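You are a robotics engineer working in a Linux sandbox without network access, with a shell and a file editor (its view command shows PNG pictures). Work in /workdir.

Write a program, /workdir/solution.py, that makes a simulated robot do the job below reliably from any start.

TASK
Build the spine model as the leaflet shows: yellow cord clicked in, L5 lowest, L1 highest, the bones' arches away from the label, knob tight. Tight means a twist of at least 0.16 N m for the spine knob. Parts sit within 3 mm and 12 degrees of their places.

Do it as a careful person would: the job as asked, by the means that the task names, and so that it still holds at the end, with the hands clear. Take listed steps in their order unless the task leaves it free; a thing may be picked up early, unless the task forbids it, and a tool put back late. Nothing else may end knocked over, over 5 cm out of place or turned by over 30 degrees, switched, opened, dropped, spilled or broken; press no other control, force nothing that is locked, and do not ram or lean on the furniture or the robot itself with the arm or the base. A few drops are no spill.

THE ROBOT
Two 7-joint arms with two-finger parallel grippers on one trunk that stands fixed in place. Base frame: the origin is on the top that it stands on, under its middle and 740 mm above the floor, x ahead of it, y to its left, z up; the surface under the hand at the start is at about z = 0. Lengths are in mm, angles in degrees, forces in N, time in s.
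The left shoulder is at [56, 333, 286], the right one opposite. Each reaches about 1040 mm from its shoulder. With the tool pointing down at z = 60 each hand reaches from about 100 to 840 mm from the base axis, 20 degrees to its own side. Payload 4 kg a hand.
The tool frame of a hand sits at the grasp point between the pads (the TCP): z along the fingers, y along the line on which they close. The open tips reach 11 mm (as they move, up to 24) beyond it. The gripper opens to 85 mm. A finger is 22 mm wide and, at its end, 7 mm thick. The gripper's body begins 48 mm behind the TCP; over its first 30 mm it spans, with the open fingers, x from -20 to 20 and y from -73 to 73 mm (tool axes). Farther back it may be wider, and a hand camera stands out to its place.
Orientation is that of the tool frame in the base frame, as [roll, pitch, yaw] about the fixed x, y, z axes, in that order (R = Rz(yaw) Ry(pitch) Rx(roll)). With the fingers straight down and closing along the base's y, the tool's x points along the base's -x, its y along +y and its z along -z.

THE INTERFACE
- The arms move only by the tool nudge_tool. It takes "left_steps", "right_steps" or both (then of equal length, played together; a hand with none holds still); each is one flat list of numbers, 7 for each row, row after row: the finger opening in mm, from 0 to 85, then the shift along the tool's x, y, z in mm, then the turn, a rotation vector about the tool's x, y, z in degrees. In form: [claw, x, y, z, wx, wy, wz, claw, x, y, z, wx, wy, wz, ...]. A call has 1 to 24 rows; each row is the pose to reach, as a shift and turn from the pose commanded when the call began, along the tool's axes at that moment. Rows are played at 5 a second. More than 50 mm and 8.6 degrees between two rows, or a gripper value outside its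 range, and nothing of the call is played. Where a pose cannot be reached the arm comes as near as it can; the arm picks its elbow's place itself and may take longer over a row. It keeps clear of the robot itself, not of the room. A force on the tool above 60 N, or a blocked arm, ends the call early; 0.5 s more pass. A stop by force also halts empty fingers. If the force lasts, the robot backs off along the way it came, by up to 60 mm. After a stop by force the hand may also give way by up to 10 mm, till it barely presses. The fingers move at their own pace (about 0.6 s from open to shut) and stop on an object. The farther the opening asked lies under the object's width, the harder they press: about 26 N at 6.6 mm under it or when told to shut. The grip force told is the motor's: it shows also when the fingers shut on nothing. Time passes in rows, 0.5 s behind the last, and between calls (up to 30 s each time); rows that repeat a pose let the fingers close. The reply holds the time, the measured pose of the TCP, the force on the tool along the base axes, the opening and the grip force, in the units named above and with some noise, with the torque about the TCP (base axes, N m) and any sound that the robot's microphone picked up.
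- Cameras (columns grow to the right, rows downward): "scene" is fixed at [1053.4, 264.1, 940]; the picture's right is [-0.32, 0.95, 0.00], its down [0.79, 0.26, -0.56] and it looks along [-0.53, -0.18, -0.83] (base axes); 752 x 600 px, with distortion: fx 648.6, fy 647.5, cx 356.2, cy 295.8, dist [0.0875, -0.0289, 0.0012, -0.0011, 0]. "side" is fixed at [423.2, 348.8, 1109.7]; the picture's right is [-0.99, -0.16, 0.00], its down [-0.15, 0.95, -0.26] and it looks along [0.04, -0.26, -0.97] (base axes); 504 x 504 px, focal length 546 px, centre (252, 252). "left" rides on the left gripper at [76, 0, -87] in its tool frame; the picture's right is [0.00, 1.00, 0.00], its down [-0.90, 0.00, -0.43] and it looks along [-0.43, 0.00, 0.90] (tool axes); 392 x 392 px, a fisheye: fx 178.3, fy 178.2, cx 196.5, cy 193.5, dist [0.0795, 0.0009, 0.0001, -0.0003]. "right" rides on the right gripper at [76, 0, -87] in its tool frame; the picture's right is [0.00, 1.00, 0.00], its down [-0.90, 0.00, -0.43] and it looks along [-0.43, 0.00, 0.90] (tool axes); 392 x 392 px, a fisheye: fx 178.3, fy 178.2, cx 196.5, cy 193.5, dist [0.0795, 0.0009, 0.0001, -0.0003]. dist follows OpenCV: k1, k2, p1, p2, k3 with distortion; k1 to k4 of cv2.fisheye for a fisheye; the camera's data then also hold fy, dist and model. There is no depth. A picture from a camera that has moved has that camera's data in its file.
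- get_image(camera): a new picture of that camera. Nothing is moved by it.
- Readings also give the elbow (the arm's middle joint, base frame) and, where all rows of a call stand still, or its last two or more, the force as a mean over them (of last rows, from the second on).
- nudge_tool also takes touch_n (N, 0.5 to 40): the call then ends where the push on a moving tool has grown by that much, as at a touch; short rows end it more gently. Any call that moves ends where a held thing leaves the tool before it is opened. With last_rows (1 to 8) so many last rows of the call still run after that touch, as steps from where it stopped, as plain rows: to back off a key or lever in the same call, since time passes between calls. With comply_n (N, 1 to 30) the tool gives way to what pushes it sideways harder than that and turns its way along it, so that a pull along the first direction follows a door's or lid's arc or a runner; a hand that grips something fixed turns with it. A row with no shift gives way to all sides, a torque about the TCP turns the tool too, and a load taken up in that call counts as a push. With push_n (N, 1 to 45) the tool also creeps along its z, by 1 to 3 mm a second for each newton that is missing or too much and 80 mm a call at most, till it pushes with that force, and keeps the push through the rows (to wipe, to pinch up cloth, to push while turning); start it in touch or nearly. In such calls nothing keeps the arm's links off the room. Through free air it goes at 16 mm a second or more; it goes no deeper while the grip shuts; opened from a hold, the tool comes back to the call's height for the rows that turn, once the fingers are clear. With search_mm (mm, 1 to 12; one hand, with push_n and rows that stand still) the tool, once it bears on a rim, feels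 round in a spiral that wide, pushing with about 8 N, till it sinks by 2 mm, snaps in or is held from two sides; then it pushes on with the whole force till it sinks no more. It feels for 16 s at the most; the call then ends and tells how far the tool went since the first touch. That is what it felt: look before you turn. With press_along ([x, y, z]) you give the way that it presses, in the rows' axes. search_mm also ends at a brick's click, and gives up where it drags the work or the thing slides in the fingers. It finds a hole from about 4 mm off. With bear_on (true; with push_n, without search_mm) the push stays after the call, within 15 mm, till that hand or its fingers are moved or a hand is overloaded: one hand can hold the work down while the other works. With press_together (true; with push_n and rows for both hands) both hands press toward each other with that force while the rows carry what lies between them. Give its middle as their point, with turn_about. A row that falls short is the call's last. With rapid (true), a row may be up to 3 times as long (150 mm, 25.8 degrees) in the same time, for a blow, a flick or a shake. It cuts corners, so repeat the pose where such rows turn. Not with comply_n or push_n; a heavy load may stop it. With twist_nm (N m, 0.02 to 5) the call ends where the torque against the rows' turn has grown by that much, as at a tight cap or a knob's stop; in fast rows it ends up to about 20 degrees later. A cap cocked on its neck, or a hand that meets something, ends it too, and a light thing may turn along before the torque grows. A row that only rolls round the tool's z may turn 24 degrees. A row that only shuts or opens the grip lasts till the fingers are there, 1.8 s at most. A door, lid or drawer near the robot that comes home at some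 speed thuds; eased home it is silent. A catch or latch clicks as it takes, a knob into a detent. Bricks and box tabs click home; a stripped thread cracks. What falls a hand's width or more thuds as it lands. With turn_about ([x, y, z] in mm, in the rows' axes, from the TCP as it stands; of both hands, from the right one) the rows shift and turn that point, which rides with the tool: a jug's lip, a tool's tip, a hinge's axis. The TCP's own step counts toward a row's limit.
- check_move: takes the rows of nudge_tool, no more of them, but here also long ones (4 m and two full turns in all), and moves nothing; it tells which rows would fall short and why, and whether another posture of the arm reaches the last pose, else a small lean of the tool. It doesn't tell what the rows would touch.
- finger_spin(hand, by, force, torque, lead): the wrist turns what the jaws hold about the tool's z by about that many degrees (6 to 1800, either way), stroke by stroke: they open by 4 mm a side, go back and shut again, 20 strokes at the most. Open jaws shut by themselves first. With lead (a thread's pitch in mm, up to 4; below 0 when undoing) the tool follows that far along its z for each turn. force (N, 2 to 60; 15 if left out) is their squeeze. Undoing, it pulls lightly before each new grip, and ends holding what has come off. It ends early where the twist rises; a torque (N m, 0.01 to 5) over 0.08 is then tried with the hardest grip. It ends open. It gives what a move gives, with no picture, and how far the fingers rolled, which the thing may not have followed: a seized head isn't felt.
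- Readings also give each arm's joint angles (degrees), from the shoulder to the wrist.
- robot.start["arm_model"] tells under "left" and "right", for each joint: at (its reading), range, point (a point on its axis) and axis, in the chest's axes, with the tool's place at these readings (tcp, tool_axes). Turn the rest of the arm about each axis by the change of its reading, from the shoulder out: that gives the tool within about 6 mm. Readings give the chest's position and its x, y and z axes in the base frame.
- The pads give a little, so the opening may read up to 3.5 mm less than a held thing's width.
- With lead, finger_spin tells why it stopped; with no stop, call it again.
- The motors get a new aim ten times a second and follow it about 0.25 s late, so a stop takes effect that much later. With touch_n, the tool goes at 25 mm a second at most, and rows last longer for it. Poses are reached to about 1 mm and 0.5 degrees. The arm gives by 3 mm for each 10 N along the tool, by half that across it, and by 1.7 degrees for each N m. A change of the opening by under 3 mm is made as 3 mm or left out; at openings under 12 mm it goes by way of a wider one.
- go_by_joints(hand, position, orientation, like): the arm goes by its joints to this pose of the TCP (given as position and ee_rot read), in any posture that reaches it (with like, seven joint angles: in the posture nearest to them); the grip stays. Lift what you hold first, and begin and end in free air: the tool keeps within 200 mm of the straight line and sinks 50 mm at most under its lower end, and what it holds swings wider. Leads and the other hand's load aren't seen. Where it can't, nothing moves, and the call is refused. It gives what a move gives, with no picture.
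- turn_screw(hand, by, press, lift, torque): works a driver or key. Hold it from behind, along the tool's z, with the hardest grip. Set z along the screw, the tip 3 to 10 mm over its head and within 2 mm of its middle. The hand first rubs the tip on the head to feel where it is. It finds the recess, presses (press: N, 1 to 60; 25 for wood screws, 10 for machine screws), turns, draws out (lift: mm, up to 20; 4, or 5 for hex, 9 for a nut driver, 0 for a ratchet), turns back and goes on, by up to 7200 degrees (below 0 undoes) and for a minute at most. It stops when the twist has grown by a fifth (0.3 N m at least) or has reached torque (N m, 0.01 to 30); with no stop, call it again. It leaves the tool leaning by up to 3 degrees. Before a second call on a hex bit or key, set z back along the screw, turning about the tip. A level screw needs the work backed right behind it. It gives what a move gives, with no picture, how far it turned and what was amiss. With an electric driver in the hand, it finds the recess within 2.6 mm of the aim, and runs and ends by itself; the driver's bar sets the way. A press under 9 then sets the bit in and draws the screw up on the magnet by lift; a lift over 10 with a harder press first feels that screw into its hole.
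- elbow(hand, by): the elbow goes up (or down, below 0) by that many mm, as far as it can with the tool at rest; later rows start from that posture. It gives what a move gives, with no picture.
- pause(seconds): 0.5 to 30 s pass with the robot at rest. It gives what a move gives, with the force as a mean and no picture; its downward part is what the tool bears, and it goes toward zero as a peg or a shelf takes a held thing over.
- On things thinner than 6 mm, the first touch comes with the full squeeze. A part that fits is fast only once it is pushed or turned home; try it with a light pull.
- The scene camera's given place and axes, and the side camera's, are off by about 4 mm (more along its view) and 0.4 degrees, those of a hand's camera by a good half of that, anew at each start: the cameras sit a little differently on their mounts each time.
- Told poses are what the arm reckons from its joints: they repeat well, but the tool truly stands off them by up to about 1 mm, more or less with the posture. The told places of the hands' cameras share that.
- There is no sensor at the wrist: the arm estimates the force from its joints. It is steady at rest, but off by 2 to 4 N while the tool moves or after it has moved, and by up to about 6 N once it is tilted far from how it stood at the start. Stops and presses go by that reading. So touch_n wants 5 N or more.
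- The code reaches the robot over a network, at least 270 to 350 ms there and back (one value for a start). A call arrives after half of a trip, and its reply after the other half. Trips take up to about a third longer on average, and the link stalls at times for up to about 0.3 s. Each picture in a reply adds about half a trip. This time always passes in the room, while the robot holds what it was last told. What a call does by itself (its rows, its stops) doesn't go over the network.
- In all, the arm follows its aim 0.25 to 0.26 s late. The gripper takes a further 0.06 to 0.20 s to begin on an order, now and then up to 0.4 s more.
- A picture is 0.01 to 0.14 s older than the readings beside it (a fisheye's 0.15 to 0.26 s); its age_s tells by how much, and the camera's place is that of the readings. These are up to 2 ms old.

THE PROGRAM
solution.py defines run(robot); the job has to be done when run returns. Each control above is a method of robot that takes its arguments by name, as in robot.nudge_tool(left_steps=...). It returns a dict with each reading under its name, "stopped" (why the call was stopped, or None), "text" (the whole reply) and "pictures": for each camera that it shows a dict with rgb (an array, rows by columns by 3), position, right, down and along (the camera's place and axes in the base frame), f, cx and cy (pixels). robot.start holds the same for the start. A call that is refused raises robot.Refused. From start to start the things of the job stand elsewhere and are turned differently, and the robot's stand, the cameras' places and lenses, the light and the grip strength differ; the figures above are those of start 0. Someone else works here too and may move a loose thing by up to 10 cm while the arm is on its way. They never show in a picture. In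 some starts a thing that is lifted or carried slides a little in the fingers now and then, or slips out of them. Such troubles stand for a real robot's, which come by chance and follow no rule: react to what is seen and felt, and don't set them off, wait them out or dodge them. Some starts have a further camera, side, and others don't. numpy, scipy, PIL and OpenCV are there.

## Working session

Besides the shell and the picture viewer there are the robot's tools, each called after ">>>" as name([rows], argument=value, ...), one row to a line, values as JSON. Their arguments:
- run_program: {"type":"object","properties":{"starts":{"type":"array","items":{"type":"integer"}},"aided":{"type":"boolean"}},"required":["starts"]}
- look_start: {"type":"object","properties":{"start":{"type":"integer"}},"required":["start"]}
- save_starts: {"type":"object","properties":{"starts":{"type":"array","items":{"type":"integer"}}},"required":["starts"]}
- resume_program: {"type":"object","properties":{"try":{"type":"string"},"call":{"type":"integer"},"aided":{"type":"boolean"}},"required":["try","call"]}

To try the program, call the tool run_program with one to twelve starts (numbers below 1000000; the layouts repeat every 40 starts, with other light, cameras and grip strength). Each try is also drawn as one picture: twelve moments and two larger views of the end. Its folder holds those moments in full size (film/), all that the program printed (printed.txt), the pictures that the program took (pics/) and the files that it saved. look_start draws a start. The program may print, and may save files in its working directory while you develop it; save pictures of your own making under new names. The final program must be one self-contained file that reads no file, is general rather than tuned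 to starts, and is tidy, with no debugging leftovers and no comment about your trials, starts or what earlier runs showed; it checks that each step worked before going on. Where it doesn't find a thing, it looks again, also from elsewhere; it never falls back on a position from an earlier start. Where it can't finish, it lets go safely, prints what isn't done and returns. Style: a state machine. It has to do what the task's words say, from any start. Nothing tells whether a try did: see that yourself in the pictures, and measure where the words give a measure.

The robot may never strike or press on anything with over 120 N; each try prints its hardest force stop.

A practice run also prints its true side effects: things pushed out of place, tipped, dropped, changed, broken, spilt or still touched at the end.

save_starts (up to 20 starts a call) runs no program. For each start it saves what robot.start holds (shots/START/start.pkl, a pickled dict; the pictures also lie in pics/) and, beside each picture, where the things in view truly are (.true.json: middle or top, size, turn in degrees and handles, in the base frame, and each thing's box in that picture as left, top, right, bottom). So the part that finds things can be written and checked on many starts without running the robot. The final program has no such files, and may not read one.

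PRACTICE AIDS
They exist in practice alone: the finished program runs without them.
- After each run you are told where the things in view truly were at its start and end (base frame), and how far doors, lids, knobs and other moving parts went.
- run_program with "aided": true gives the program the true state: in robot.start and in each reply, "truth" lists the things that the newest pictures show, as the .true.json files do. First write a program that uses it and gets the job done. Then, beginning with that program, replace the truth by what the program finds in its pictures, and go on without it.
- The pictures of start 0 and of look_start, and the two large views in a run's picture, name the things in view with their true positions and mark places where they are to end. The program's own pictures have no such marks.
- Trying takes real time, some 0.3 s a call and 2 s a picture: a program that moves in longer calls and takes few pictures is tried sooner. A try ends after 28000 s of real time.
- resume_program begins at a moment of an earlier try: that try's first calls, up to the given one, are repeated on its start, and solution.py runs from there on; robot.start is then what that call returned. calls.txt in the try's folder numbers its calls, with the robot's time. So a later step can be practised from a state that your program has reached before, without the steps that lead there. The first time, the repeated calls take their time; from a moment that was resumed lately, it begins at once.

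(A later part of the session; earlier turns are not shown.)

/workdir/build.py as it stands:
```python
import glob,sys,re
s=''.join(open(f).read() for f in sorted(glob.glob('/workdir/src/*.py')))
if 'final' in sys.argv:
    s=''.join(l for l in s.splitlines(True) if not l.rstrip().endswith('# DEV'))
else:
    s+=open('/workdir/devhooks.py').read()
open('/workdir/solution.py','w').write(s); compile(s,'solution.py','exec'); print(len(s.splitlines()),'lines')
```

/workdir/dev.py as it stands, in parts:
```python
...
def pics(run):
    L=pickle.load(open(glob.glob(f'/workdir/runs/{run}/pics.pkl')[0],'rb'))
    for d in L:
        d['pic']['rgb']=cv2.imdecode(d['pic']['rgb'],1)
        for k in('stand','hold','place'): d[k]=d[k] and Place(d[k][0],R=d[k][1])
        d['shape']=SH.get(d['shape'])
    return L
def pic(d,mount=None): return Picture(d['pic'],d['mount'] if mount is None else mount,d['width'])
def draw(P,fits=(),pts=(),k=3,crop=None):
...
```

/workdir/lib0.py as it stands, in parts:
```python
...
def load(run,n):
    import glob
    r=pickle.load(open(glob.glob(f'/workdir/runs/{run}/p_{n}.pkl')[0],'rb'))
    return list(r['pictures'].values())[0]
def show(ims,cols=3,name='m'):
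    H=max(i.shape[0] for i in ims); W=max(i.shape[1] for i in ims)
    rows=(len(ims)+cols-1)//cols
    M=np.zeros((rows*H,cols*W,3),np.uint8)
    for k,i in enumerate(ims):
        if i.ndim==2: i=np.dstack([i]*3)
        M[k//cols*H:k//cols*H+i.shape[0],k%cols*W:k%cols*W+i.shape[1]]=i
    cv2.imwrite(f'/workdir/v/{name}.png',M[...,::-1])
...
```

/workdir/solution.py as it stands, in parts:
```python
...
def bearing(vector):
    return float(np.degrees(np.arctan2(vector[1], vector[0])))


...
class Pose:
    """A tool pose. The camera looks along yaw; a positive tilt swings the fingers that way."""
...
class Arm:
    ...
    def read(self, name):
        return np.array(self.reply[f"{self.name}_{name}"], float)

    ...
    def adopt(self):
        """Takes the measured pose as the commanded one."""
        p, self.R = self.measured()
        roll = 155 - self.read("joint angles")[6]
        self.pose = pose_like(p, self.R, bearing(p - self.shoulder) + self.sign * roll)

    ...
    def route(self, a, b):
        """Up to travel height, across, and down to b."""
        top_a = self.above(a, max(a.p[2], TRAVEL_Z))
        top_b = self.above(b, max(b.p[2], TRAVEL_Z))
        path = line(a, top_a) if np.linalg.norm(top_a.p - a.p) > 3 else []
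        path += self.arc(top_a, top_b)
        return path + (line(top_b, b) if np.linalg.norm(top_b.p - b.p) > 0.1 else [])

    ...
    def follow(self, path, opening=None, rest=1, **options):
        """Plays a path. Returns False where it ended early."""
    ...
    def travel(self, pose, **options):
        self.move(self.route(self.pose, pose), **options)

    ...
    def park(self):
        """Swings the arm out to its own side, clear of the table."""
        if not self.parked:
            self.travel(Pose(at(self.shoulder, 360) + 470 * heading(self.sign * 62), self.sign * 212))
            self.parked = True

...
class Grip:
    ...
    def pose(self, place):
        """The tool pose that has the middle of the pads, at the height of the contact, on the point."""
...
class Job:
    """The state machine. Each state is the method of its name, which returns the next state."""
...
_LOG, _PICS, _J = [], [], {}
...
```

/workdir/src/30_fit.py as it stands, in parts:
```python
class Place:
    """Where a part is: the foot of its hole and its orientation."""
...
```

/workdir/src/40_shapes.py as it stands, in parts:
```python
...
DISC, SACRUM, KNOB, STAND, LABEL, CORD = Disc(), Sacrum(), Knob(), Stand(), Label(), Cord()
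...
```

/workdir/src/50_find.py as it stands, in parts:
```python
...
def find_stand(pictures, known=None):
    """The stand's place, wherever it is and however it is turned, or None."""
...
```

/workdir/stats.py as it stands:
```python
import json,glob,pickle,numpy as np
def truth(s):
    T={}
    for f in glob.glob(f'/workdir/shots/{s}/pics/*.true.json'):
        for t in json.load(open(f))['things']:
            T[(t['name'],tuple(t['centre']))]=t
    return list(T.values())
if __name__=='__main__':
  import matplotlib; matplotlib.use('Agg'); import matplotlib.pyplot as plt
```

```bash
cd /workdir; python build.py; cat >> solution.py <<'EOF'


def run(robot):
    import time
    j=_J['j']=Job(robot); arm=j.arms[0]
    j.arms[1].park()
    def rows(path,unwrap):
        out=[];prev=np.zeros(3)
        for q in path:
            r=Rotation.from_matrix(arm.R.T@q.R).as_rotvec(degrees=True)
            n=np.linalg.norm(r)
            if unwrap and n>1e-6:
                r=min((r*(n+k*360)/n for k in (-1,0,1)),key=lambda v:np.linalg.norm(v-prev))
            prev=r
            out+=[85,*(arm.R.T@(q.p-arm.pose.p)),*r]
        return [float(v) for v in out]
    def chk(name,path,unwrap,n):
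        if len(path)>n: path=[path[int(round(i))] for i in np.linspace(0,len(path)-1,n+1)[1:]]
        t=time.time()
        try: v=robot.check_move(left_steps=rows(path,unwrap))['text']
        except robot.Refused as e: v='REF '+str(e)
        print(name,unwrap,n,f'{time.time()-t:.1f}s',v[:330].replace('\n',' '))
    def P(x,y,z,roll): return Pose([x,y,z],bearing(np.array([x,y,0])-arm.shoulder)+roll)
    arm.travel(P(300,170,305,30)); print(arm.read('joint angles'))
    for roll in (200,260,320):
        path=arm.route(arm.pose,P(450,320,120,roll))
        for u,n in ((0,24),(1,24),(1,8)): chk(roll,path,u,n)
    path=arm.route(arm.pose,P(450,320,305,320))
    arm.follow(path); print(arm.read('joint angles'))
    for roll in (150,20):
        path=arm.route(arm.pose,P(420,-60,120,roll))
        for u,n in ((0,24),(1,24),(1,8)): chk(roll,path,u,n)
EOF
```

```text
1581 lines
```

>>> run_program(starts=[0])

```text
start 0: the program ran to its end; ended at 25 s after 20 calls; force stops 0; side effects: none; picture: runs/020_start0/film.png
truly, at the start (base frame, mm): spine stand middle [375.0, 121.0, 121.0], turned -82.0 degrees; sacrum middle [240.0, 53.0, 18.0], turned -172.0 degrees; spinal disc middle [69.0, 83.0, 5.0], turned -74.0 degrees; vertebra middle [744.0, 7.0, 15.0], turned -169.0 degrees; spinal disc middle [98.0, -134.0, 5.0], turned -164.0 degrees; vertebra middle [582.0, -87.0, 15.0], turned 155.0 degrees; spinal disc middle [153.0, 187.0, 5.0], turned 62.0 degrees; vertebra middle [584.0, 65.0, 15.0], turned 180.0 degrees; spinal disc middle [445.0, -80.0, 5.0], turned 148.0 degrees; vertebra middle [633.0, 202.0, 15.0], turned -12.0 degrees; spinal disc middle [347.0, -183.0, 5.0], turned -108.0 degrees; vertebra middle [871.0, -19.0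, 15.0], turned -45.0 degrees; spinal disc middle [341.0, 9.0, 5.0], turned -4.0 degrees; yellow nerve cord middle [209.0, -122.0, 96.0], turned -87.0 degrees; spine knob middle [277.0, -28.0, 8.0], turned 160.0 degrees; leaflet middle [657.0, -276.0, 133.0], turned 176.0 degrees
truly, at the end (base frame, mm): spine stand middle [375.0, 121.0, 121.0], turned -82.0 degrees; sacrum middle [240.0, 53.0, 18.0], turned -172.0 degrees; spinal disc middle [69.0, 83.0, 5.0], turned -74.0 degrees; vertebra middle [744.0, 7.0, 15.0], turned -169.0 degrees; spinal disc middle [98.0, -134.0, 5.0], turned -164.0 degrees; vertebra middle [582.0, -87.0, 15.0], turned 155.0 degrees; spinal disc middle [153.0, 187.0, 5.0], turned 62.0 degrees; vertebra middle [584.0, 65.0, 15.0], turned 180.0 degrees; spinal disc middle [445.0, -80.0, 5.0], turned 148.0 degrees; vertebra middle [633.0, 202.0, 15.0], turned -12.0 degrees; spinal disc middle [347.0, -183.0, 5.0], turned -108.0 degrees; vertebra middle [871.0, -19.0, 15.0], turned -45.0 degrees; spinal disc middle [341.0, 9.0, 5.0], turned -4.0 degrees; yellow nerve cord middle [209.0, -122.0, 96.0], turned -87.0 degrees; spine knob middle [277.0, -28.0, 8.0], turned 160.0 degrees; muscle stimulator middle [245.0, -790.0, 37.0], turned 0.0 degrees
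[-49.1  13.  -95.1 107.2  13.6  74.5 133.8]
200 0 24 1.8s left hand would fall short: row 18, 19, 20, 21, 22, 23, 24 (row 18: joint 6, 7 at its end (1 is at the shoulder); short by 5.0 mm and 109.0 degrees; another posture of the arm reaches the last pose)
200 1 24 0.4s every row is in reach
200 1 8 0.6s every row is in reach
260 0 24 2.6s left hand would fall short: row 14, 15, 16, 17, 18, 19, 20, 21, 22, 23, 24 (row 14: joint 6, 7 at its end (1 is at the shoulder); short by 4.0 mm and 104.0 degrees; another posture of the arm reaches the last pose)
260 1 24 0.9s every row is in reach
260 1 8 0.4s every row is in reach
320 0 24 1.8s left hand would fall short: row 12, 13, 14, 15, 16, 17, 18, 19 (row 12: joint 6, 7 at its end (1 is at the shoulder); short by 4.0 mm and 93.0 degrees; another posture of the arm reaches the last pose)
320 1 24 0.7s every row is in reach
320 1 8 0.5s every row is in reach
[ -14.2   13.1  -19.2   92.8    4.2   74.9 -144.3]
150 0 24 2.1s left hand would fall short: row 17, 18, 19, 20, 21, 22, 23, 24 (row 17: joint 6, 7 at its end (1 is at the shoulder); short by 7.0 mm and 131.0 degrees; another posture of the arm reaches the last pose)
150 1 24 0.5s every row is in reach
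150 1 8 0.5s every row is in reach
20 0 24 2.8s left hand would fall short: row 11, 12, 13, 14, 15, 16, 17, 18, 19, 20 (row 11: joint 6, 7 at its end (1 is at the shoulder); short by 6.0 mm and 108.0 degrees; another posture of the arm reaches the last pose)
20 1 24 0.5s every row is in reach
20 1 8 0.6s every row is in reach
```

```bash
cd /workdir; ls runs/016_start0 runs/018_start1; grep -n "L2\|SETBACK\|reply" runs/016_start0/log.txt | cut -c1-260 | tail -40; echo; grep -n "L2\|SETBACK\|reply" runs/018_start1/log.txt | cut -c1-260 | tail -30
```

```text
runs/016_start0:
calls.txt
film
film.png
log.txt
pics
pics.pkl
printed.txt
solution.py

runs/018_start1:
calls.txt
film
film.png
log.txt
pics
pics.pkl
printed.txt
solution.py
324:1048 p118 rod L2 [0.14 1.31 228.5] 169.3 [-0.70 0.00 1.40]
326:1050 p119 held L2 0.90 -0.07 [-0.21 0.04 -0.36] [-0.00 -0.26 -0.12]
327:1055 p119 stud L2 (1.80 0) [-1.94 -1.30 231.4] [0.50 -0.60 0.80]
328:1057 p119 rod L2 [-1.76 -0.84 229.0] 170.1 [0.10 -1.30 1.10]
330:1059 p120 held L2 0.90 -0.07 [0.29 -0.00 0.31] [-0.00 0.03 0.24]
331:1064 p120 stud L2 (-1.80 0) [1.74 1.50 231.7] [-0.70 0.30 0.80]
332:1066 p120 rod L2 [1.64 1.60 228.7] 170.0 [-0.10 0.20 0.60]
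334:1068 p121 held L2 0.90 -0.08 [-0.12 -0.33 0.14] [-0.09 -0.02 -0.13]
335:1074 p121 stud L2 (0 2.20) [0.39 -1.49 231.1] [0.60 0.50 0.30]
336:1076 p121 rod L2 [1.06 -1.28 228.4] 169.3 [0.40 -0.30 2.10]
338:1077 p122 held L2 0.90 -0.07 [0.26 0.47 -0.18] [-0.01 0.08 -0.10]
339:1082 p122 stud L2 (0 -2.20) [-1.38 1.26 241.5] [-0.50 -0.90 0.90]
341:1084 p123 held L2 0.92 -0.07 [-0.51 0.06 0.04] [0.01 -0.16 -0.08]
342:1090 p123 stud L2 (0 0) [0.08 -0.45 231.6] [0.00 0.10 1.20]
343:1091 p123 rod L2 [0.28 0.15 228.4] 169.9 [0.70 -0.40 1.80]
345:1093 p124 held L2 0.90 -0.07 [-0.00 -0.17 0.03] [0.11 0.19 0.33]
346:1099 p124 stud L2 (2 1.40) [-0.97 -2.35 232.0] [-0.40 0.20 1.50]
347:1100 p124 rod L2 [-1.32 -2.34 228.5] 170.3 [-1.20 -0.20 2.00]
349:1102 p125 held L2 0.92 -0.08 [0.10 0.13 0.30] [0.16 0.13 0.14]
350:1108 p125 stud L2 (-2 -1.40) [0.87 2.47 241.4] [0.10 -1.00 1.70]
352:1109 p126 held L2 0.95 -0.08 [-0.07 0.05 -0.09] [-0.28 -0.11 -0.05]
353:1115 p126 stud L2 (2 -1.40) [-1.64 -0.20 231.9] [0.30 -0.80 1.40]
354:1116 p126 rod L2 [-2.09 -0.78 228.4] 170.0 [0.50 -1.20 1.80]
356:1118 p127 held L2 0.92 -0.08 [-0.08 -0.12 0.17] [0.14 -0.09 0.37]
357:1124 p127 stud L2 (-2 1.40) [2.69 0.20 231.7] [0.30 0.00 0.70]
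358:1126 p127 rod L2 [2.42 0.46 228.1] 169.7 [0.50 -0.50 1.70]
359:1128 p127 SETBACK thread the L2 does not go onto the rod
361:1148 p127 plan L2 right  [0.00 0.00 14.0] 90.0 0.00 [695.5 -81.4 26.5] 218.2 [427.6 124.9 281.5] 103.4
362:1154 p129 near L2 [-0.69 0.33 0.00] 1.54 1.00
363:1161 p129 grip L2 46.8 [-0.62 -0.16 0.78]
364:1163 p129   reply pick [693.9 -84.0 72.7] 29.5 (stopped in row 5 (right hand): the held thing left the tool; the commanded pose is now the measured one)
365:1163 p129 SETBACK pick the right arm did not get where it was sent
367:1194 p134 survey 5 [428.5 126.1 0.00] -144.5 leaflet 0.91 [668.0 -180.0 0.00] 176.0 ((knob [278.8 -26.8]) (disc [153.7 188.2]) (disc [99.3 -132.2]) (L1 [868.6 -18.5]) (L2 [678.1 -76.7]))
368:1214 p134 plan L2 right  [0.00 0.00 14.0] 90.0 0.00 [697.4 -92.6 26.5] 239.9 [428.5 126.1 281.5] 105.6
369:1223 p136 near L2 [-1.31 -0.24 0.00] -0.24 1.00
370:1230 p136 grip L2 46.8 [0.57 -0.41 0.08]
371:1232 p136   reply pick [696.3 -92.5 71.4] 29.5 (stopped in row 5 (right hand): the held thing left the tool; the commanded pose is now the measured one)
372:1232 p136 SETBACK pick the right arm did not get where it was sent
373:1238 p136 SETBACK carry the L2 has slipped from the fingers
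374:1238 p136 SETBACK give_up the L2 has slipped from the fingers

3:27 p4 survey 5 [446.4 26.3 0.00] -82.5 leaflet 0.88 [660.0 -192.0 0.00] 176.0 ((sacrum [323.7 -174.3]) (disc [463.8 -104.4]) (disc [328.7 -85.7]) (disc [414.8 161.7]) (disc [179.4 -133.0]) (L2 [588.5 -80.9]) (disc [174.0 81.7]) (knob [323.8 118.9]) (disc [16
16:136 p14   reply thread [455.8 25.2 198.4] 65.6 (heard: thud)
25:174 p18   reply plug_in [476.2 25.9 221.1] 8.80 (heard: snap)
49:276 p28   reply thread [444.7 23.7 197.9] 65.6 (heard: thud)
61:363 p40 mount [-1.95 -0.86 -3.02 -0.21 0.01 0.30] 0.16 ((disc 7) (stand 4) (L2 4) (knob 4) (disc 4) (L4 4) (disc 3))
101:527 p56   rejected L2 left False 90.0 0.00 True 305.1
104:527 p56   rejected L2 left False 270.0 0.00 True 125.1
106:537 p56   rejected L2 right False 90.0 0.00 True 118.6
107:537 p56 plan L2 right  [0.00 0.00 14.0] 270.0 0.00 [587.1 -55.9 26.5] 298.6 [444.9 23.8 281.5] 216.0 4 22
108:548 p58 near L2 [-0.18 -0.18 0.00] -0.60 1.00
109:554 p58 grip L2 46.8 [0.54 -0.31 0.28]
110:558 p58   reply carry [573.6 -47.9 71.7] 16.4 (stopped in row 6 (right hand): the held thing left the tool; the commanded pose is now the measured one)
111:558 p58 SETBACK carry the L2 has slipped from the fingers
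116:590 p63 survey 5 [445.0 24.8 0.00] -82.6 leaflet 0.89 [656.0 -192.0 0.00] 176.0 ((disc [171.9 79.8]) (knob [322.0 116.1]) (disc [160.1 318.1]) (L2 [588.9 -72.3]) (L1 [834.4 -45.5]))
117:590 p63 plan L2 left  [0.00 0.00 14.0] 270.0 0.00 [581.4 -48.5 26.5] 143.5 [445.0 24.8 281.5] 225.8 4 22
118:604 p65 near L2 [-0.27 -1.34 0.00] 0.56 0.98
119:610 p65 grip L2 46.8 [0.62 0.70 -0.72]
121:617 p66 held L2 0.97 [-1.08 0.17 1.20] [-0.01 -0.21 1.49]
122:622 p66 stud L2 (0 0) [0.05 0.36 230.3] [0.60 -0.40 0.20]
124:632 p67 seated L2 0.87 0.36
183:902 p86 SETBACK tighten the knob does not get tight
197:974 p99 SETBACK approach the knob is not where it was
204:1011 p106 SETBACK approach the knob is not where it was
211:1047 p113 SETBACK approach the knob is not where it was
218:1085 p120 SETBACK approach the knob is not where it was
225:1121 p127 SETBACK approach the knob is not where it was
232:1158 p134 SETBACK approach the knob is not where it was
239:1196 p141 SETBACK approach the knob is not where it was
246:1236 p148 SETBACK approach the knob is not where it was
```

```bash
cd /workdir; grep -n "survey\|SETBACK\|plan \|reply\|MOVED\|grip" runs/016_start0/log.txt | cut -c1-200 | sed -n 1,200p | tail -62
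```

```text
2:25 p4 survey 5 [379.3 123.0 0.00] -80.8 leaflet 0.91 [672.0 -180.0 0.00] 176.0 ((sacrum [244.6 55.5]) (disc [353.3 -181.1]) (disc [346.2 12.5]) (L5 [748.7 11.2]) (disc [450.7 -77.8]) (knob [278.6 -3
3:25 p4 plan sacrum left  [0.00 11.0 28.0] 0.00 0.00 [244.6 55.5 32.9] 243.8 [390.1 124.8 287.9] 311.1
5:72 p13 plan sacrum left  [0.00 11.0 28.0] 0.00 0.00 [240.6 54.3 32.9] 244.6 [390.1 124.8 287.9] 311.1
7:97 p19 survey 5 [427.7 126.6 0.00] -82.1 leaflet 0.91 [668.0 -180.0 0.00] 176.0 ((sacrum [240.8 55.1]) (disc [342.6 10.2]) (disc [348.8 -182.0]) (disc [445.9 -79.7]) (knob [278.5 -27.3]) (L5 [744.0 
8:97 p19 plan sacrum left  [0.00 11.0 28.0] 0.00 0.00 [240.8 55.1 32.9] 244.3 [438.6 128.1 287.9] 305.9
10:122 p21 grip sacrum 55.1 [-0.10 0.01 0.06]
15:140 p22   reply thread [439.0 126.9 198.3] 65.5 (heard: thud)
31:143 p23 plan cord left  [0.00 0.00 167.0] 100.0 0.00 [208.9 -122.4 183.4] 171.8 [455.5 130.4 247.4] 214.9
33:166 p25 grip cord 8.60 [-0.18 0.19 0.22]
38:184 p26   reply plug_in [464.1 129.8 221.1] 8.60 (heard: snap)
40:190 p27 plan disc left  [0.00 0.00 5.00] 270.0 0.00 [342.6 10.2 22.4] 129.4 [428.5 126.4 277.4] 37.0
42:205 p29 grip disc 49.0 [-0.18 -0.09 0.32]
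50:229 p31   reply thread [426.4 124.6 197.6] 58.7 (heard: thud)
51:233 p32 plan L5 left fetch [0.00 -1.00 14.0] 270 -15 [738.5 38.6 26.4] 124.1 [708.7 301.1 26.4] 123.9
53:251 p34 grip L5 54.7 [-0.11 0.21 0.17]
56:266 p34 plan L5 left  [0.00 0.00 14.0] 270.0 0.00 [711.7 297.0 24.9] 124.3 [427.8 125.4 279.9] 216.2
58:279 p36 grip L5 54.7 [-0.43 -0.68 0.02]
85:345 p44   reply thread [429.2 126.6 198.0] 65.9 (heard: thud)
88:349 p45 plan disc left  [0.00 0.00 5.00] 90.0 0.00 [445.9 -79.7 22.4] 284.9 [428.7 126.3 277.4] 36.0
90:364 p47 grip disc 49.0 [0.59 0.32 0.52]
95:386 p48   reply thread [425.9 124.6 197.8] 58.7 (heard: thud)
97:389 p49 plan L4 left  [0.00 0.00 14.0] 270.0 0.00 [593.6 -62.1 25.5] 103.2 [427.5 125.6 280.5] 216.2
99:405 p51 grip L4 52.6 [0.46 0.06 1.43]
115:447 p56 plan disc left  [0.00 0.00 5.00] 90.0 0.00 [68.8 83.2 22.4] 282.4 [428.5 126.0 277.4] 36.1
117:464 p58 grip disc 49.0 [0.27 -0.25 -0.98]
128:506 p61 plan L3 right  [0.00 0.00 14.0] 270.0 0.00 [585.5 93.9 26.0] 309.9 [427.3 125.8 281.0] 224.4
135:565 p70 plan L3 left  [0.00 0.00 14.0] 90.0 0.00 [584.2 89.4 26.0] 295.3 [428.3 124.4 281.0] 36.5
137:582 p72 grip L3 49.7 [-0.33 0.71 -0.62]
142:609 p74 plan disc left  [0.00 0.00 5.00] 270.0 0.00 [346.8 -183.2 22.4] 43.7 [427.8 125.4 277.4] 36.0
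144:624 p76 grip disc 49.0 [0.36 0.19 0.12]
149:644 p78 plan L2 left  [0.00 0.00 14.0] 90.0 0.00 [626.8 175.6 26.5] 95.8 [427.8 125.7 281.5] 36.1
151:659 p80 grip L2 46.8 [0.51 0.15 -0.02]
152:664 p80   reply carry [505.4 136.8 304.8] 0.00 (heard: thud stopped in row 12 (left hand): the held thing left the tool; the commanded pose is now the measured one)
153:664 p80 SETBACK carry the left arm did not get where it was sent
155:683 p85 survey 5 [428.3 125.9 0.00] -141.7 leaflet 0.79 [668.0 -180.0 0.00] 176.0 ((knob [278.5 -26.9]) (L1 [868.9 -18.7]) (disc [153.9 188.6]) (disc [99.1 -132.4]) (L2 [677.6 -168.4]))
196:683 p85 SETBACK choose the L2 is out of reach
198:729 p90 survey 5 [428.3 126.0 0.00] -143.1 leaflet 0.79 [668.0 -180.0 0.00] 176.0 ((knob [278.2 -26.8]) (disc [153.7 188.7]) (disc [98.8 -132.2]) (L1 [869.5 -18.6]) (L2 [677.9 -168.2]))
245:729 p90 SETBACK choose the L2 is out of reach
247:775 p95 survey 5 [428.3 126.2 0.00] -142.4 leaflet 0.79 [668.0 -180.0 0.00] 176.0 ((knob [278.5 -27.2]) (disc [153.9 188.4]) (disc [98.9 -133.0]) (L1 [868.3 -19.7]) (L2 [676.5 -144.7]))
248:802 p95 plan L2 right fetch [43.0 32.0 19.5] 190 0 [685.0 -101.9 27.4] 120.5 [675.8 -28.6 27.4] 120.4
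250:820 p97 grip L2 5.80 [0.36 0.65 -0.79]
252:835 p97 plan L2 right  [0.00 0.00 14.0] 90.0 0.00 [697.0 -78.3 26.5] 216.0 [428.3 126.2 281.5] 103.5
254:851 p99 grip L2 46.8 [0.01 -0.30 -0.82]
304:972 p112 SETBACK thread the L2 does not go onto the rod
306:991 p112 plan L2 right  [0.00 0.00 14.0] 90.0 0.00 [695.1 -80.5 26.5] 216.9 [427.6 124.8 281.5] 103.4
308:1004 p114 grip L2 46.8 [-0.72 0.00 0.68]
359:1128 p127 SETBACK thread the L2 does not go onto the rod
361:1148 p127 plan L2 right  [0.00 0.00 14.0] 90.0 0.00 [695.5 -81.4 26.5] 218.2 [427.6 124.9 281.5] 103.4
363:1161 p129 grip L2 46.8 [-0.62 -0.16 0.78]
364:1163 p129   reply pick [693.9 -84.0 72.7] 29.5 (stopped in row 5 (right hand): the held thing left the tool; the commanded pose is now the measured one)
365:1163 p129 SETBACK pick the right arm did not get where it was sent
367:1194 p134 survey 5 [428.5 126.1 0.00] -144.5 leaflet 0.91 [668.0 -180.0 0.00] 176.0 ((knob [278.8 -26.8]) (disc [153.7 188.2]) (disc [99.3 -132.2]) (L1 [868.6 -18.5]) (L2 [678.1 -76.7]))
368:1214 p134 plan L2 right  [0.00 0.00 14.0] 90.0 0.00 [697.4 -92.6 26.5] 239.9 [428.5 126.1 281.5] 105.6
370:1230 p136 grip L2 46.8 [0.57 -0.41 0.08]
371:1232 p136   reply pick [696.3 -92.5 71.4] 29.5 (stopped in row 5 (right hand): the held thing left the tool; the commanded pose is now the measured one)
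372:1232 p136 SETBACK pick the right arm did not get where it was sent
373:1238 p136 SETBACK carry the L2 has slipped from the fingers
374:1238 p136 SETBACK give_up the L2 has slipped from the fingers
```

```bash
cd /workdir; grep -n "survey\|SETBACK\|plan \|reply\|MOVED\|grip\|down\|cannot" runs/018_start3/log.txt | cut -c1-330 | sed -n 1,200p | tail -n +22 | head -60; cat /tmp/sim.py | head -70
```

```text
49:250 p29 plan L5 left fetch [0.00 -1.00 14.0] 90 0 [692.2 168.0 24.3] 53.2 [641.9 102.2 69.3] 53.3 0 3
51:268 p31 grip L5 54.9 [-0.01 -0.31 -0.27]
52:277 p31 down [642.9 103.1 0.20] -58.1
53:280 p31 plan L5 left  [0.00 0.00 14.0] 90.0 0.00 [642.9 103.1 24.9] 53.2 [267.1 -121.5 279.9] 251.7 4 32
55:291 p33 grip L5 54.9 [-0.36 0.09 -0.38]
60:312 p34   reply thread [265.8 -120.8 197.9] 66.0 (heard: thud)
62:315 p35 plan disc left  [0.00 0.00 5.00] 90.0 0.00 [372.2 91.7 22.4] 298.0 [266.8 -121.2 277.4] 251.3 4 19
64:329 p37 grip disc 48.7 [-0.45 0.70 -0.28]
70:350 p39 plan L4 left  [0.00 0.00 14.0] 90.0 0.00 [538.4 -5.79 25.5] 100.8 [267.1 -121.0 280.5] 251.9 4 28
72:364 p41 grip L4 52.4 [-0.43 0.05 -0.37]
78:396 p43 plan disc right  [0.00 0.00 5.00] 90.0 0.00 [151.6 213.9 22.4] 263.6 [266.9 -121.2 277.4] 219.2 4 18
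79:396 p43   cannot 24 right hand would fall short: row 13, 14, 15, 17, 18, 19, 20, 21, 22, 23, 24 (row 13: joint 6, 7 at its end (1 is at the shoulder); short by 4.0 mm and 16.0 degrees; another posture of the arm reaches the last pose)
80:421 p48   cannot 24 right hand would fall short: row 17, 18, 19 (row 17: joint 6, 7 at its end (1 is at the shoulder); short by 2.0 mm and 28.0 degrees; another posture of the arm reaches the last pose)
82:432 p50 plan disc right  [0.00 0.00 5.00] 90.0 0.00 [153.4 211.8 22.4] 259.9 [266.8 -120.5 277.4] 219.4 4 17
84:450 p52 grip disc 48.7 [0.16 -0.25 0.22]
90:471 p54 plan L3 right  [0.00 0.00 14.0] 90.0 0.00 [513.7 211.8 26.0] 91.8 [266.6 -120.7 281.0] 219.1 4 27
92:486 p56 grip L3 49.6 [0.35 0.14 0.48]
98:509 p58 plan disc right  [0.00 0.00 5.00] 270.0 0.00 [76.7 119.5 22.4] 136.3 [266.2 -120.7 277.4] 218.9 4 25
100:524 p60 grip disc 48.7 [-0.39 -0.28 0.52]
106:548 p62 plan L2 right  [0.00 0.00 14.0] 90.0 0.00 [519.4 -110.7 26.5] 202.0 [266.4 -120.9 281.5] 219.2 4 14
108:560 p64 grip L2 46.8 [0.08 0.15 0.18]
114:588 p66   cannot 24 left hand would fall short: row 21, 22, 23, 24 (row 21: the arm would meet the other arm; short by 7.0 mm and 0.0 degrees; another posture of the arm reaches the last pose)
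116:588 p66   cannot 24 left hand would fall short: row 21, 22, 23, 24 (row 21: the arm would meet the other arm; short by 6.0 mm and 0.0 degrees; another posture of the arm reaches the last pose)
118:588 p66   cannot 24 left hand would fall short: row 21, 22, 23, 24 (row 21: the arm would meet the other arm; short by 11.0 mm and 0.0 degrees; another posture of the arm reaches the last pose)
120:588 p66   cannot 24 right hand would fall short: row 24 (row 24: joint 4 at its end (1 is at the shoulder); short by 9.0 mm and 0.0 degrees; no clear posture reaches the last pose from here; it does with the tool turned by [-11.0, 6.0, 9.0] degrees about the base axes)
122:588 p66   cannot 24 left hand would fall short: row 21, 22, 23, 24 (row 21: the arm would meet the other arm; short by 10.0 mm and 0.0 degrees; another posture of the arm reaches the last pose)
124:588 p66   cannot 24 right hand would fall short: row 21 (row 21: joint 4 at its end (1 is at the shoulder); short by 21.0 mm and 218.0 degrees; another posture of the arm reaches the last pose)
125:588 p66   cannot 24 right hand would fall short: row 18, 19 (row 18: the arm would meet the robot's body; short by 80.0 mm and 0.0 degrees; another posture of the arm reaches the last pose)
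126:588 p66   cannot 24 right hand would fall short: row 21 (row 21: joint 4 at its end (1 is at the shoulder); short by 26.0 mm and 214.0 degrees; another posture of the arm reaches the last pose)
127:588 p66   cannot 24 right hand would fall short: row 18, 19 (row 18: the arm would meet the robot's body; short by 80.0 mm and 0.0 degrees; another posture of the arm reaches the last pose)
128:588 p66   cannot 24 right hand would fall short: row 21 (row 21: joint 4 at its end (1 is at the shoulder); short by 27.0 mm and 213.0 degrees; another posture of the arm reaches the last pose)
129:588 p66   cannot 24 right hand would fall short: row 18, 19 (row 18: the arm would meet the robot's body; short by 80.0 mm and 0.0 degrees; another posture of the arm reaches the last pose)
131:588 p66   cannot 24 right hand would fall short: row 24 (row 24: the arm would meet the robot's body; short by 21.0 mm and 0.0 degrees; no clear posture reaches the last pose from here; it does with the tool turned by [-9.0, 7.0, 10.0] degrees about the base axes)
133:588 p66   cannot 24 right hand would fall short: row 24 (row 24: the arm would meet the robot's body; short by 10.0 mm and 0.0 degrees; no clear posture reaches the last pose from here; it does with the tool turned by [-8.0, 6.0, 11.0] degrees about the base axes)
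136:588 p66   cannot 24 right hand would fall short: row 22 (row 22: joint 4 at its end (1 is at the shoulder); short by 28.0 mm and 214.0 degrees; another posture of the arm reaches the last pose)
137:588 p66   cannot 24 right hand would fall short: row 18 (row 18: the arm would meet the robot's body; short by 60.0 mm and 0.0 degrees; another posture of the arm reaches the last pose)
138:588 p66   cannot 24 right hand would fall short: row 22, 23, 24 (row 22: joint 4 at its end (1 is at the shoulder); short by 30.0 mm and 211.0 degrees; another posture of the arm reaches the last pose)
139:588 p66   cannot 24 right hand would fall short: row 18 (row 18: the arm would meet the robot's body; short by 60.0 mm and 0.0 degrees; another posture of the arm reaches the last pose)
140:588 p66   cannot 24 right hand would fall short: row 17, 20, 21, 22, 23, 24 (row 17: the arm would meet the robot's body; short by 26.0 mm and 0.0 degrees; another posture of the arm reaches the last pose)
144:588 p66   cannot 24 left hand would fall short: row 15, 16, 17, 18, 19, 20, 21, 22, 23, 24 (row 15: joint 6, 7 at its end (1 is at the shoulder); short by 7.0 mm and 57.0 degrees; no clear posture reaches the last pose from here; it does with the tool turned by [-11.0, 6.0, 9.0] 
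146:588 p66   cannot 24 left hand would fall short: row 14, 15, 16, 17, 18, 19, 20, 21, 22, 23, 24 (row 14: joint 6, 7 at its end (1 is at the shoulder); short by 14.0 mm and 52.0 degrees; no clear posture reaches the last pose from here; it does with the tool turned by [-12.0, 7.0, 
148:588 p66   cannot 24 left hand would fall short: row 20, 21, 22, 23, 24 (row 20: the arm would meet the robot's body; short by 19.0 mm and 1.0 degrees; no clear posture reaches the last pose from here; it does with the tool turned by [-11.0, -10.0, 0.0] degrees about the base axes
150:588 p66   cannot 24 left hand would fall short: row 21, 22, 23, 24 (row 21: the arm would meet the robot's body; short by 10.0 mm and 0.0 degrees; another posture of the arm reaches the last pose)
153:588 p66   cannot 24 left hand would fall short: row 15, 16, 17, 18, 19, 20, 21, 22, 23, 24 (row 15: joint 6, 7 at its end (1 is at the shoulder); short by 15.0 mm and 59.0 degrees; no clear posture reaches the last pose from here; it does with the tool turned by [-12.0, 5.0, 6.0]
155:588 p66   cannot 24 left hand would fall short: row 16, 17, 18, 19, 20, 21, 22, 23, 24 (row 16: joint 6, 7 at its end (1 is at the shoulder); short by 13.0 mm and 51.0 degrees; no clear posture reaches the last pose from here; it does with the tool turned by [-13.0, 6.0, 4.0] deg
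157:588 p66 plan disc right fetch [0.00 0.00 5.00] 270 -56 [143.6 -246.1 22.5] 84.3 [233.7 -314.3 67.5] 85.9 0 7
159:617 p68 grip disc 48.7 [1.01 -0.73 0.89]
160:623 p68   reply set_down [231.7 -312.7 58.2] 48.7 (hardest press of base, trunk or arm so far: 78 N stops so far: 1 stopped in row 5 (right hand): the arm was blocked (hand on something outside); the commanded pose is now the measured one)
161:624 p68   reply set_down [231.1 -312.3 59.1] 60.1 (hardest press of base, trunk or arm so far: 78 N stops so far: 1)
162:625 p68   reply set_down [237.6 -349.0 82.9] 60.1 (hardest press of base, trunk or arm so far: 78 N stops so far: 1)
163:625 p68 down [229.9 -301.3 34.8] 9.95
164:628 p68   reply choose [237.7 -349.2 304.6] 60.1 (hardest press of base, trunk or arm so far: 78 N stops so far: 1)
165:632 p68   reply choose [280.6 -745.9 358.1] 60.1 (hardest press of base, trunk or arm so far: 78 N stops so far: 1)
166:632 p68 plan disc left  [0.00 0.00 5.00] 90.0 0.00 [229.9 -301.3 22.4] 174.9 [266.5 -120.7 277.4] 251.5 5 22
167:643 p68   reply approach [220.2 -280.5 305.1] 85.2 (hardest press of base, trunk or arm so far: 78 N stops so far: 1)
168:647 p69   reply approach [224.9 -300.5 68.0] 85.2 (hardest press of base, trunk or arm so far: 78 N stops so far: 1)
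170:651 p70   reply pick [225.5 -303.3 22.3] 60.1 (hardest press of base, trunk or arm so far: 78 N stops so far: 1)
171:651 p70 SETBACK pick the hand met something at the disc
172:654 p70   reply recover [219.5 -279.0 305.5] 60.1 (hardest press of base, trunk or arm so far: 78 N stops so far: 1)
173:657 p70   reply survey [236.6 -119.4 331.0] 85.2 (hardest press of base, trunk or arm so far: 78 N stops so far: 1)
from dev import *
from stats import truth
import time
class Rb: pass
import sys,os
for s in eval(os.environ.get("S","range(40)")):
    rb=Rb(); rb.start=pickle.load(open(f'shots/{s}/start.pkl','rb'))
    arms=[Arm(rb,'left'),Arm(rb,'right')]; arms[1].parked=True
    L=tlayout(truth(s)); out=[]; t0=time.time()
    for sh in STEPS:
        for attempt in range(3):
            things=sorted([t for t in L.loose if t.shape is sh],key=lambda t:apart(t.centre(),L.stand.p))
            if not things: out.append('missing'+sh.name); break
            th=things[0]; ob=L.obstacles(th)
            def ok(p):
                w=p.way_in(Pose([400,100*p.arm.sign,305],p.grasp.yaw)); return path_gap(p.arm,w,p.grip.opening,ob)>0
            P=next((p for p in plans_for(L,arms,th,working_grips(sh)) if goals_on_stand(L,p) and ok(p)),None)
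            if P:
                L.loose.remove(th); L.built.append(sh); break
            for p in plans_for(L,arms,th,fetching_grips(sh)):
                g=next(goals_on_table(L,arms,p),None) if ok(p) else None
                if g:
                    pt=p.grip.point; h='B' if abs(pt[1])<20 else 'S' if pt[1]>60 else 'T'
                    out.append(f"{sh.name}:{p.arm.name[0]}{h}{p.grip.tilt}/{p.grip.skew}")
                    Rr=g.R@p.grasp.R.T; th.place=Place(g.p+Rr@(th.place.p-p.grasp.p),R=Rr@th.place.R); break
            else:
                out.append(f'FAIL {sh.name} {np.round(th.centre())}'); L.loose.remove(th); L.built.append(sh); break
    print(s,' '.join(out),round(time.time()-t0))
```

```bash
cd /workdir; cat dev.py; cat stats.py | head -30; python - <<'EOF'
import pickle
d=pickle.load(open('shots/0/start.pkl','rb'))
import json
print(json.dumps(d['arm_model']['left'],default=lambda o:o.tolist())[:1500])
print(d['chest position'])
EOF
```

```text
import glob,pickle,sys
import lib0
from lib0 import show,data,ortho
for f in sorted(glob.glob('/workdir/src/*.py')):
    exec(compile(open(f).read(),f,'exec'))
X,Y=np.eye(3)[:2]
def cpic(run,d):
    return Picture(d['pic'],pickle.load(open(glob.glob(f'/workdir/runs/{run}/mount_{d["arm"]}.pkl')[0],'rb')))
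def cortho(P,pl,z,x0,x1,y0,y1,res,grid=10):
    a=np.arange(x0,x1,res); b=np.arange(y1,y0,-res)
    L=np.stack(np.broadcast_arrays(a[None,:],b[:,None],z),-1)
    uv=P.project(pl(L)).astype(np.float32)
    im=cv2.remap(np.ascontiguousarray(P.data['rgb']),uv[...,0],uv[...,1],cv2.INTER_CUBIC)
    if grid:
        for g in np.arange(np.ceil(x0/grid)*grid,x1,grid):
            for h in np.arange(np.ceil(y0/grid)*grid,y1,grid):
                cv2.circle(im,(int(round((g-x0)/res)),int(round((y1-h)/res))),1 if (g or h) else 3,(255,0,0),-1)
    return im
LEVEL={(88,86):5,(84,86):4,(90,85):3,(82,85):2,(74,84):1}
def level(t): return LEVEL[tuple(int(v) for v in t['size'][:2])]
def tplace(t):
    n=t['name']; pl=Place(at(t['centre'],0),t['yaw'])
    if n=='vertebra': return Place(pl([0,-(t['size'][1]-31-level(t))/2,0]),t['yaw'])
    if n=='sacrum': return Place(pl([0,-11,0]),t['yaw'])
    return pl
def shots():
    from stats import truth
    import os
    for s in sorted(int(x) for x in os.listdir('/workdir/shots')):
        st=pickle.load(open(f'/workdir/shots/{s}/start.pkl','rb'))
        yield s,[Picture(st['pictures'][c],np.zeros(6)) for c in('left','right')],truth(s)
KIND={'spinal disc':DISC,'sacrum':SACRUM,'spine knob':KNOB,'yellow nerve cord':CORD}
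def tshape(t): return VERTEBRAE[5-level(t)] if t['name']=='vertebra' else KIND.get(t['name'])
def tlayout(T):
    L=Layout()
    for t in T:
        sh=tshape(t)
        if sh is CORD: L.block=Place(at(t['centre'],6)); L.loose.append(Thing(CORD,L.block))
        elif sh: L.loose.append(Thing(sh,tplace(t)))
        elif t['name']=='spine stand': L.stand=tplace(t)
        elif t['name']=='leaflet': L.leaflet=Place(tplace(t)([0,-96.5,0]),t['yaw'])
    if L.leaflet is None: L.leaflet=Place([680,-185,0],180)
    L.bare=(np.abs(TABLE[...,1])<310)&(TABLE[...,0]<1000)
    return L
SH={s.name:s for s in [DISC,SACRUM,KNOB,CORD,STAND]+VERTEBRAE}
def note(*a): pass
def pics(run):
    L=pickle.load(open(glob.glob(f'/workdir/runs/{run}/pics.pkl')[0],'rb'))
    for d in L:
        d['pic']['rgb']=cv2.imdecode(d['pic']['rgb'],1)
        for k in('stand','hold','place'): d[k]=d[k] and Place(d[k][0],R=d[k][1])
        d['shape']=SH.get(d['shape'])
    return L
def pic(d,mount=None): return Picture(d['pic'],d['mount'] if mount is None else mount,d['width'])
def draw(P,fits=(),pts=(),k=3,crop=None):
    im=cv2.resize(np.ascontiguousarray(P.data['rgb']),None,fx=k,fy=k,interpolation=cv2.INTER_CUBIC)
    q=lambda uv:tuple(int(round(v)) for v in (np.array(uv)+0.5)*k-0.5)
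    for f in fits:
        for uv,e,w in zip(P.project(f.place(f.local)),f.edge,f.weight):
            cv2.circle(im,q(uv),1,(255,0,0) if w>0.3 else (0,0,255),-1)
    for p in pts:
        for uv in P.project(np.atleast_2d(p)): cv2.circle(im,q(uv),1,(0,255,0),-1)
    if crop: im=im[crop[1]*k:crop[3]*k,crop[0]*k:crop[2]*k]
    return im
import json,glob,pickle,numpy as np
def truth(s):
    T={}
    for f in glob.glob(f'/workdir/shots/{s}/pics/*.true.json'):
        for t in json.load(open(f))['things']:
            T[(t['name'],tuple(t['centre']))]=t
    return list(T.values())
if __name__=='__main__':
  import matplotlib; matplotlib.use('Agg'); import matplotlib.pyplot as plt
{"at": [-54.49, 29.24, -79.44, 99.55, 29.68, 76.5, 148.91], "range": [[-175.0, 175.0], [-126.0, 126.0], [-175.0, 175.0], [2.0, 145.0], [-175.0, 175.0], [-117.0, 117.0], [-175.0, 175.0]], "point": [[60.0, 330.0, -128.3], [55.6, 333.1, 0.0], [110.1, 420.5, 183.6], [167.6, 499.0, 370.2], [339.1, 389.5, 324.7], [427.3, 336.3, 300.1], [427.4, 336.3, 132.6]], "axis": [[0.0, 0.0, -1.0], [-0.814, 0.5808, 0.0], [0.2837, 0.3976, 0.8726], [0.3491, 0.8047, -0.4802], [0.8337, -0.5007, -0.233], [0.5152, 0.8571, 0.0015], [0.0011, 0.001, -1.0]], "slides": [false, false, false, false, false, false, false], "tcp": [427.6, 336.5, -9.5], "tool_axes": [[-1.0, -0.0014, -0.0011], [-0.0014, 1.0, 0.001], [0.0011, 0.001, -1.0]]}
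[0.0, -0.1, 285.7]
```

View /workdir/runs/018_start3/film.png

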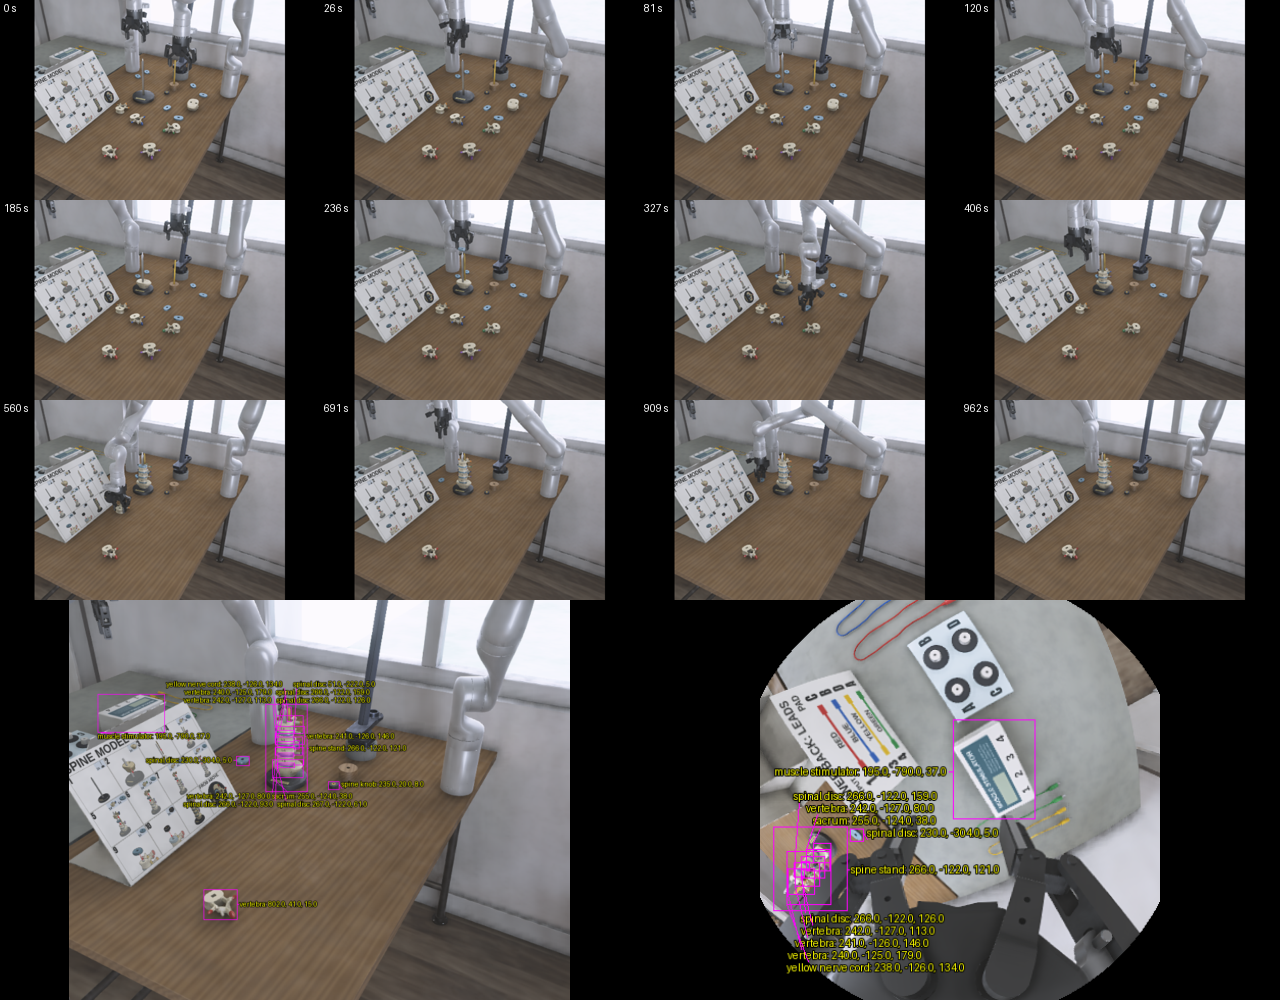

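```bash
cd /workdir; cat > /tmp/a.py <<'EOF'
from dev import *
ims=[]
for s in (0,3,13,21,41,1006,2007,100012,999977):
    st=pickle.load(open(f'shots/{s}/start.pkl','rb'))
    im=np.ascontiguousarray(st['pictures']['scene']['rgb']); im=cv2.resize(im,None,fx=0.6,fy=0.6,interpolation=cv2.INTER_AREA)
    cv2.putText(im,str(s),(5,20),0,0.6,(255,0,0),2); ims.append(im)
show(ims,3)
EOF
python - < /tmp/a.py
```

```text
(no output)
```

View /workdir/v/m.png

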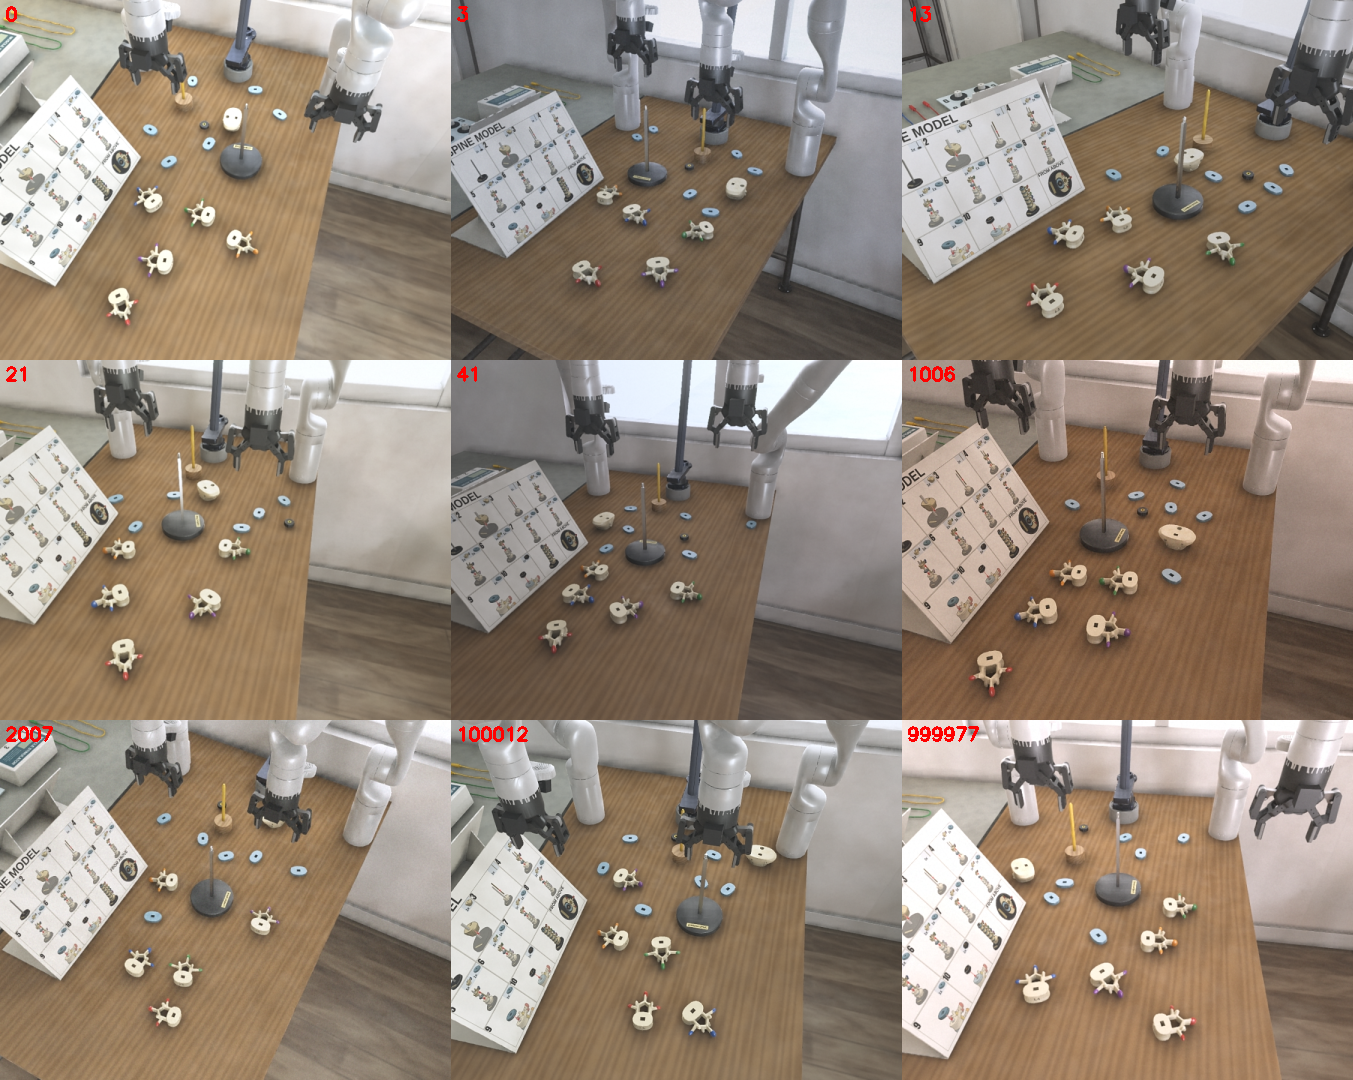

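```bash
cd /workdir; cat > /tmp/a.py <<'EOF'
from dev import *
for r in ('018_start1','018_start3'):
    L=pics(r)
    t=np.array([np.degrees(np.arccos(-d['pose'][1][2,2])) for d in L])
    print(r,np.round(np.percentile(t[t<3],[10,50,90,100]),2))
L=pics('016_start0')
P=[pic(d) for d in L[81:86]]
st=find_stand(P,Place([428,126,0],-82)); print(st and (st.p,st.yaw))
show([draw(p,k=2,pts=[st(LABEL.face)] if st else []) for p in P[1:5]],2)
EOF
python - < /tmp/a.py
```

```text
018_start1 [0.1  0.2  0.36 0.5 ]
018_start3 [0.1  0.14 0.3  0.4 ]
(array([428.29284613, 125.94960088,   0.        ]), -82.9850323712504)
```

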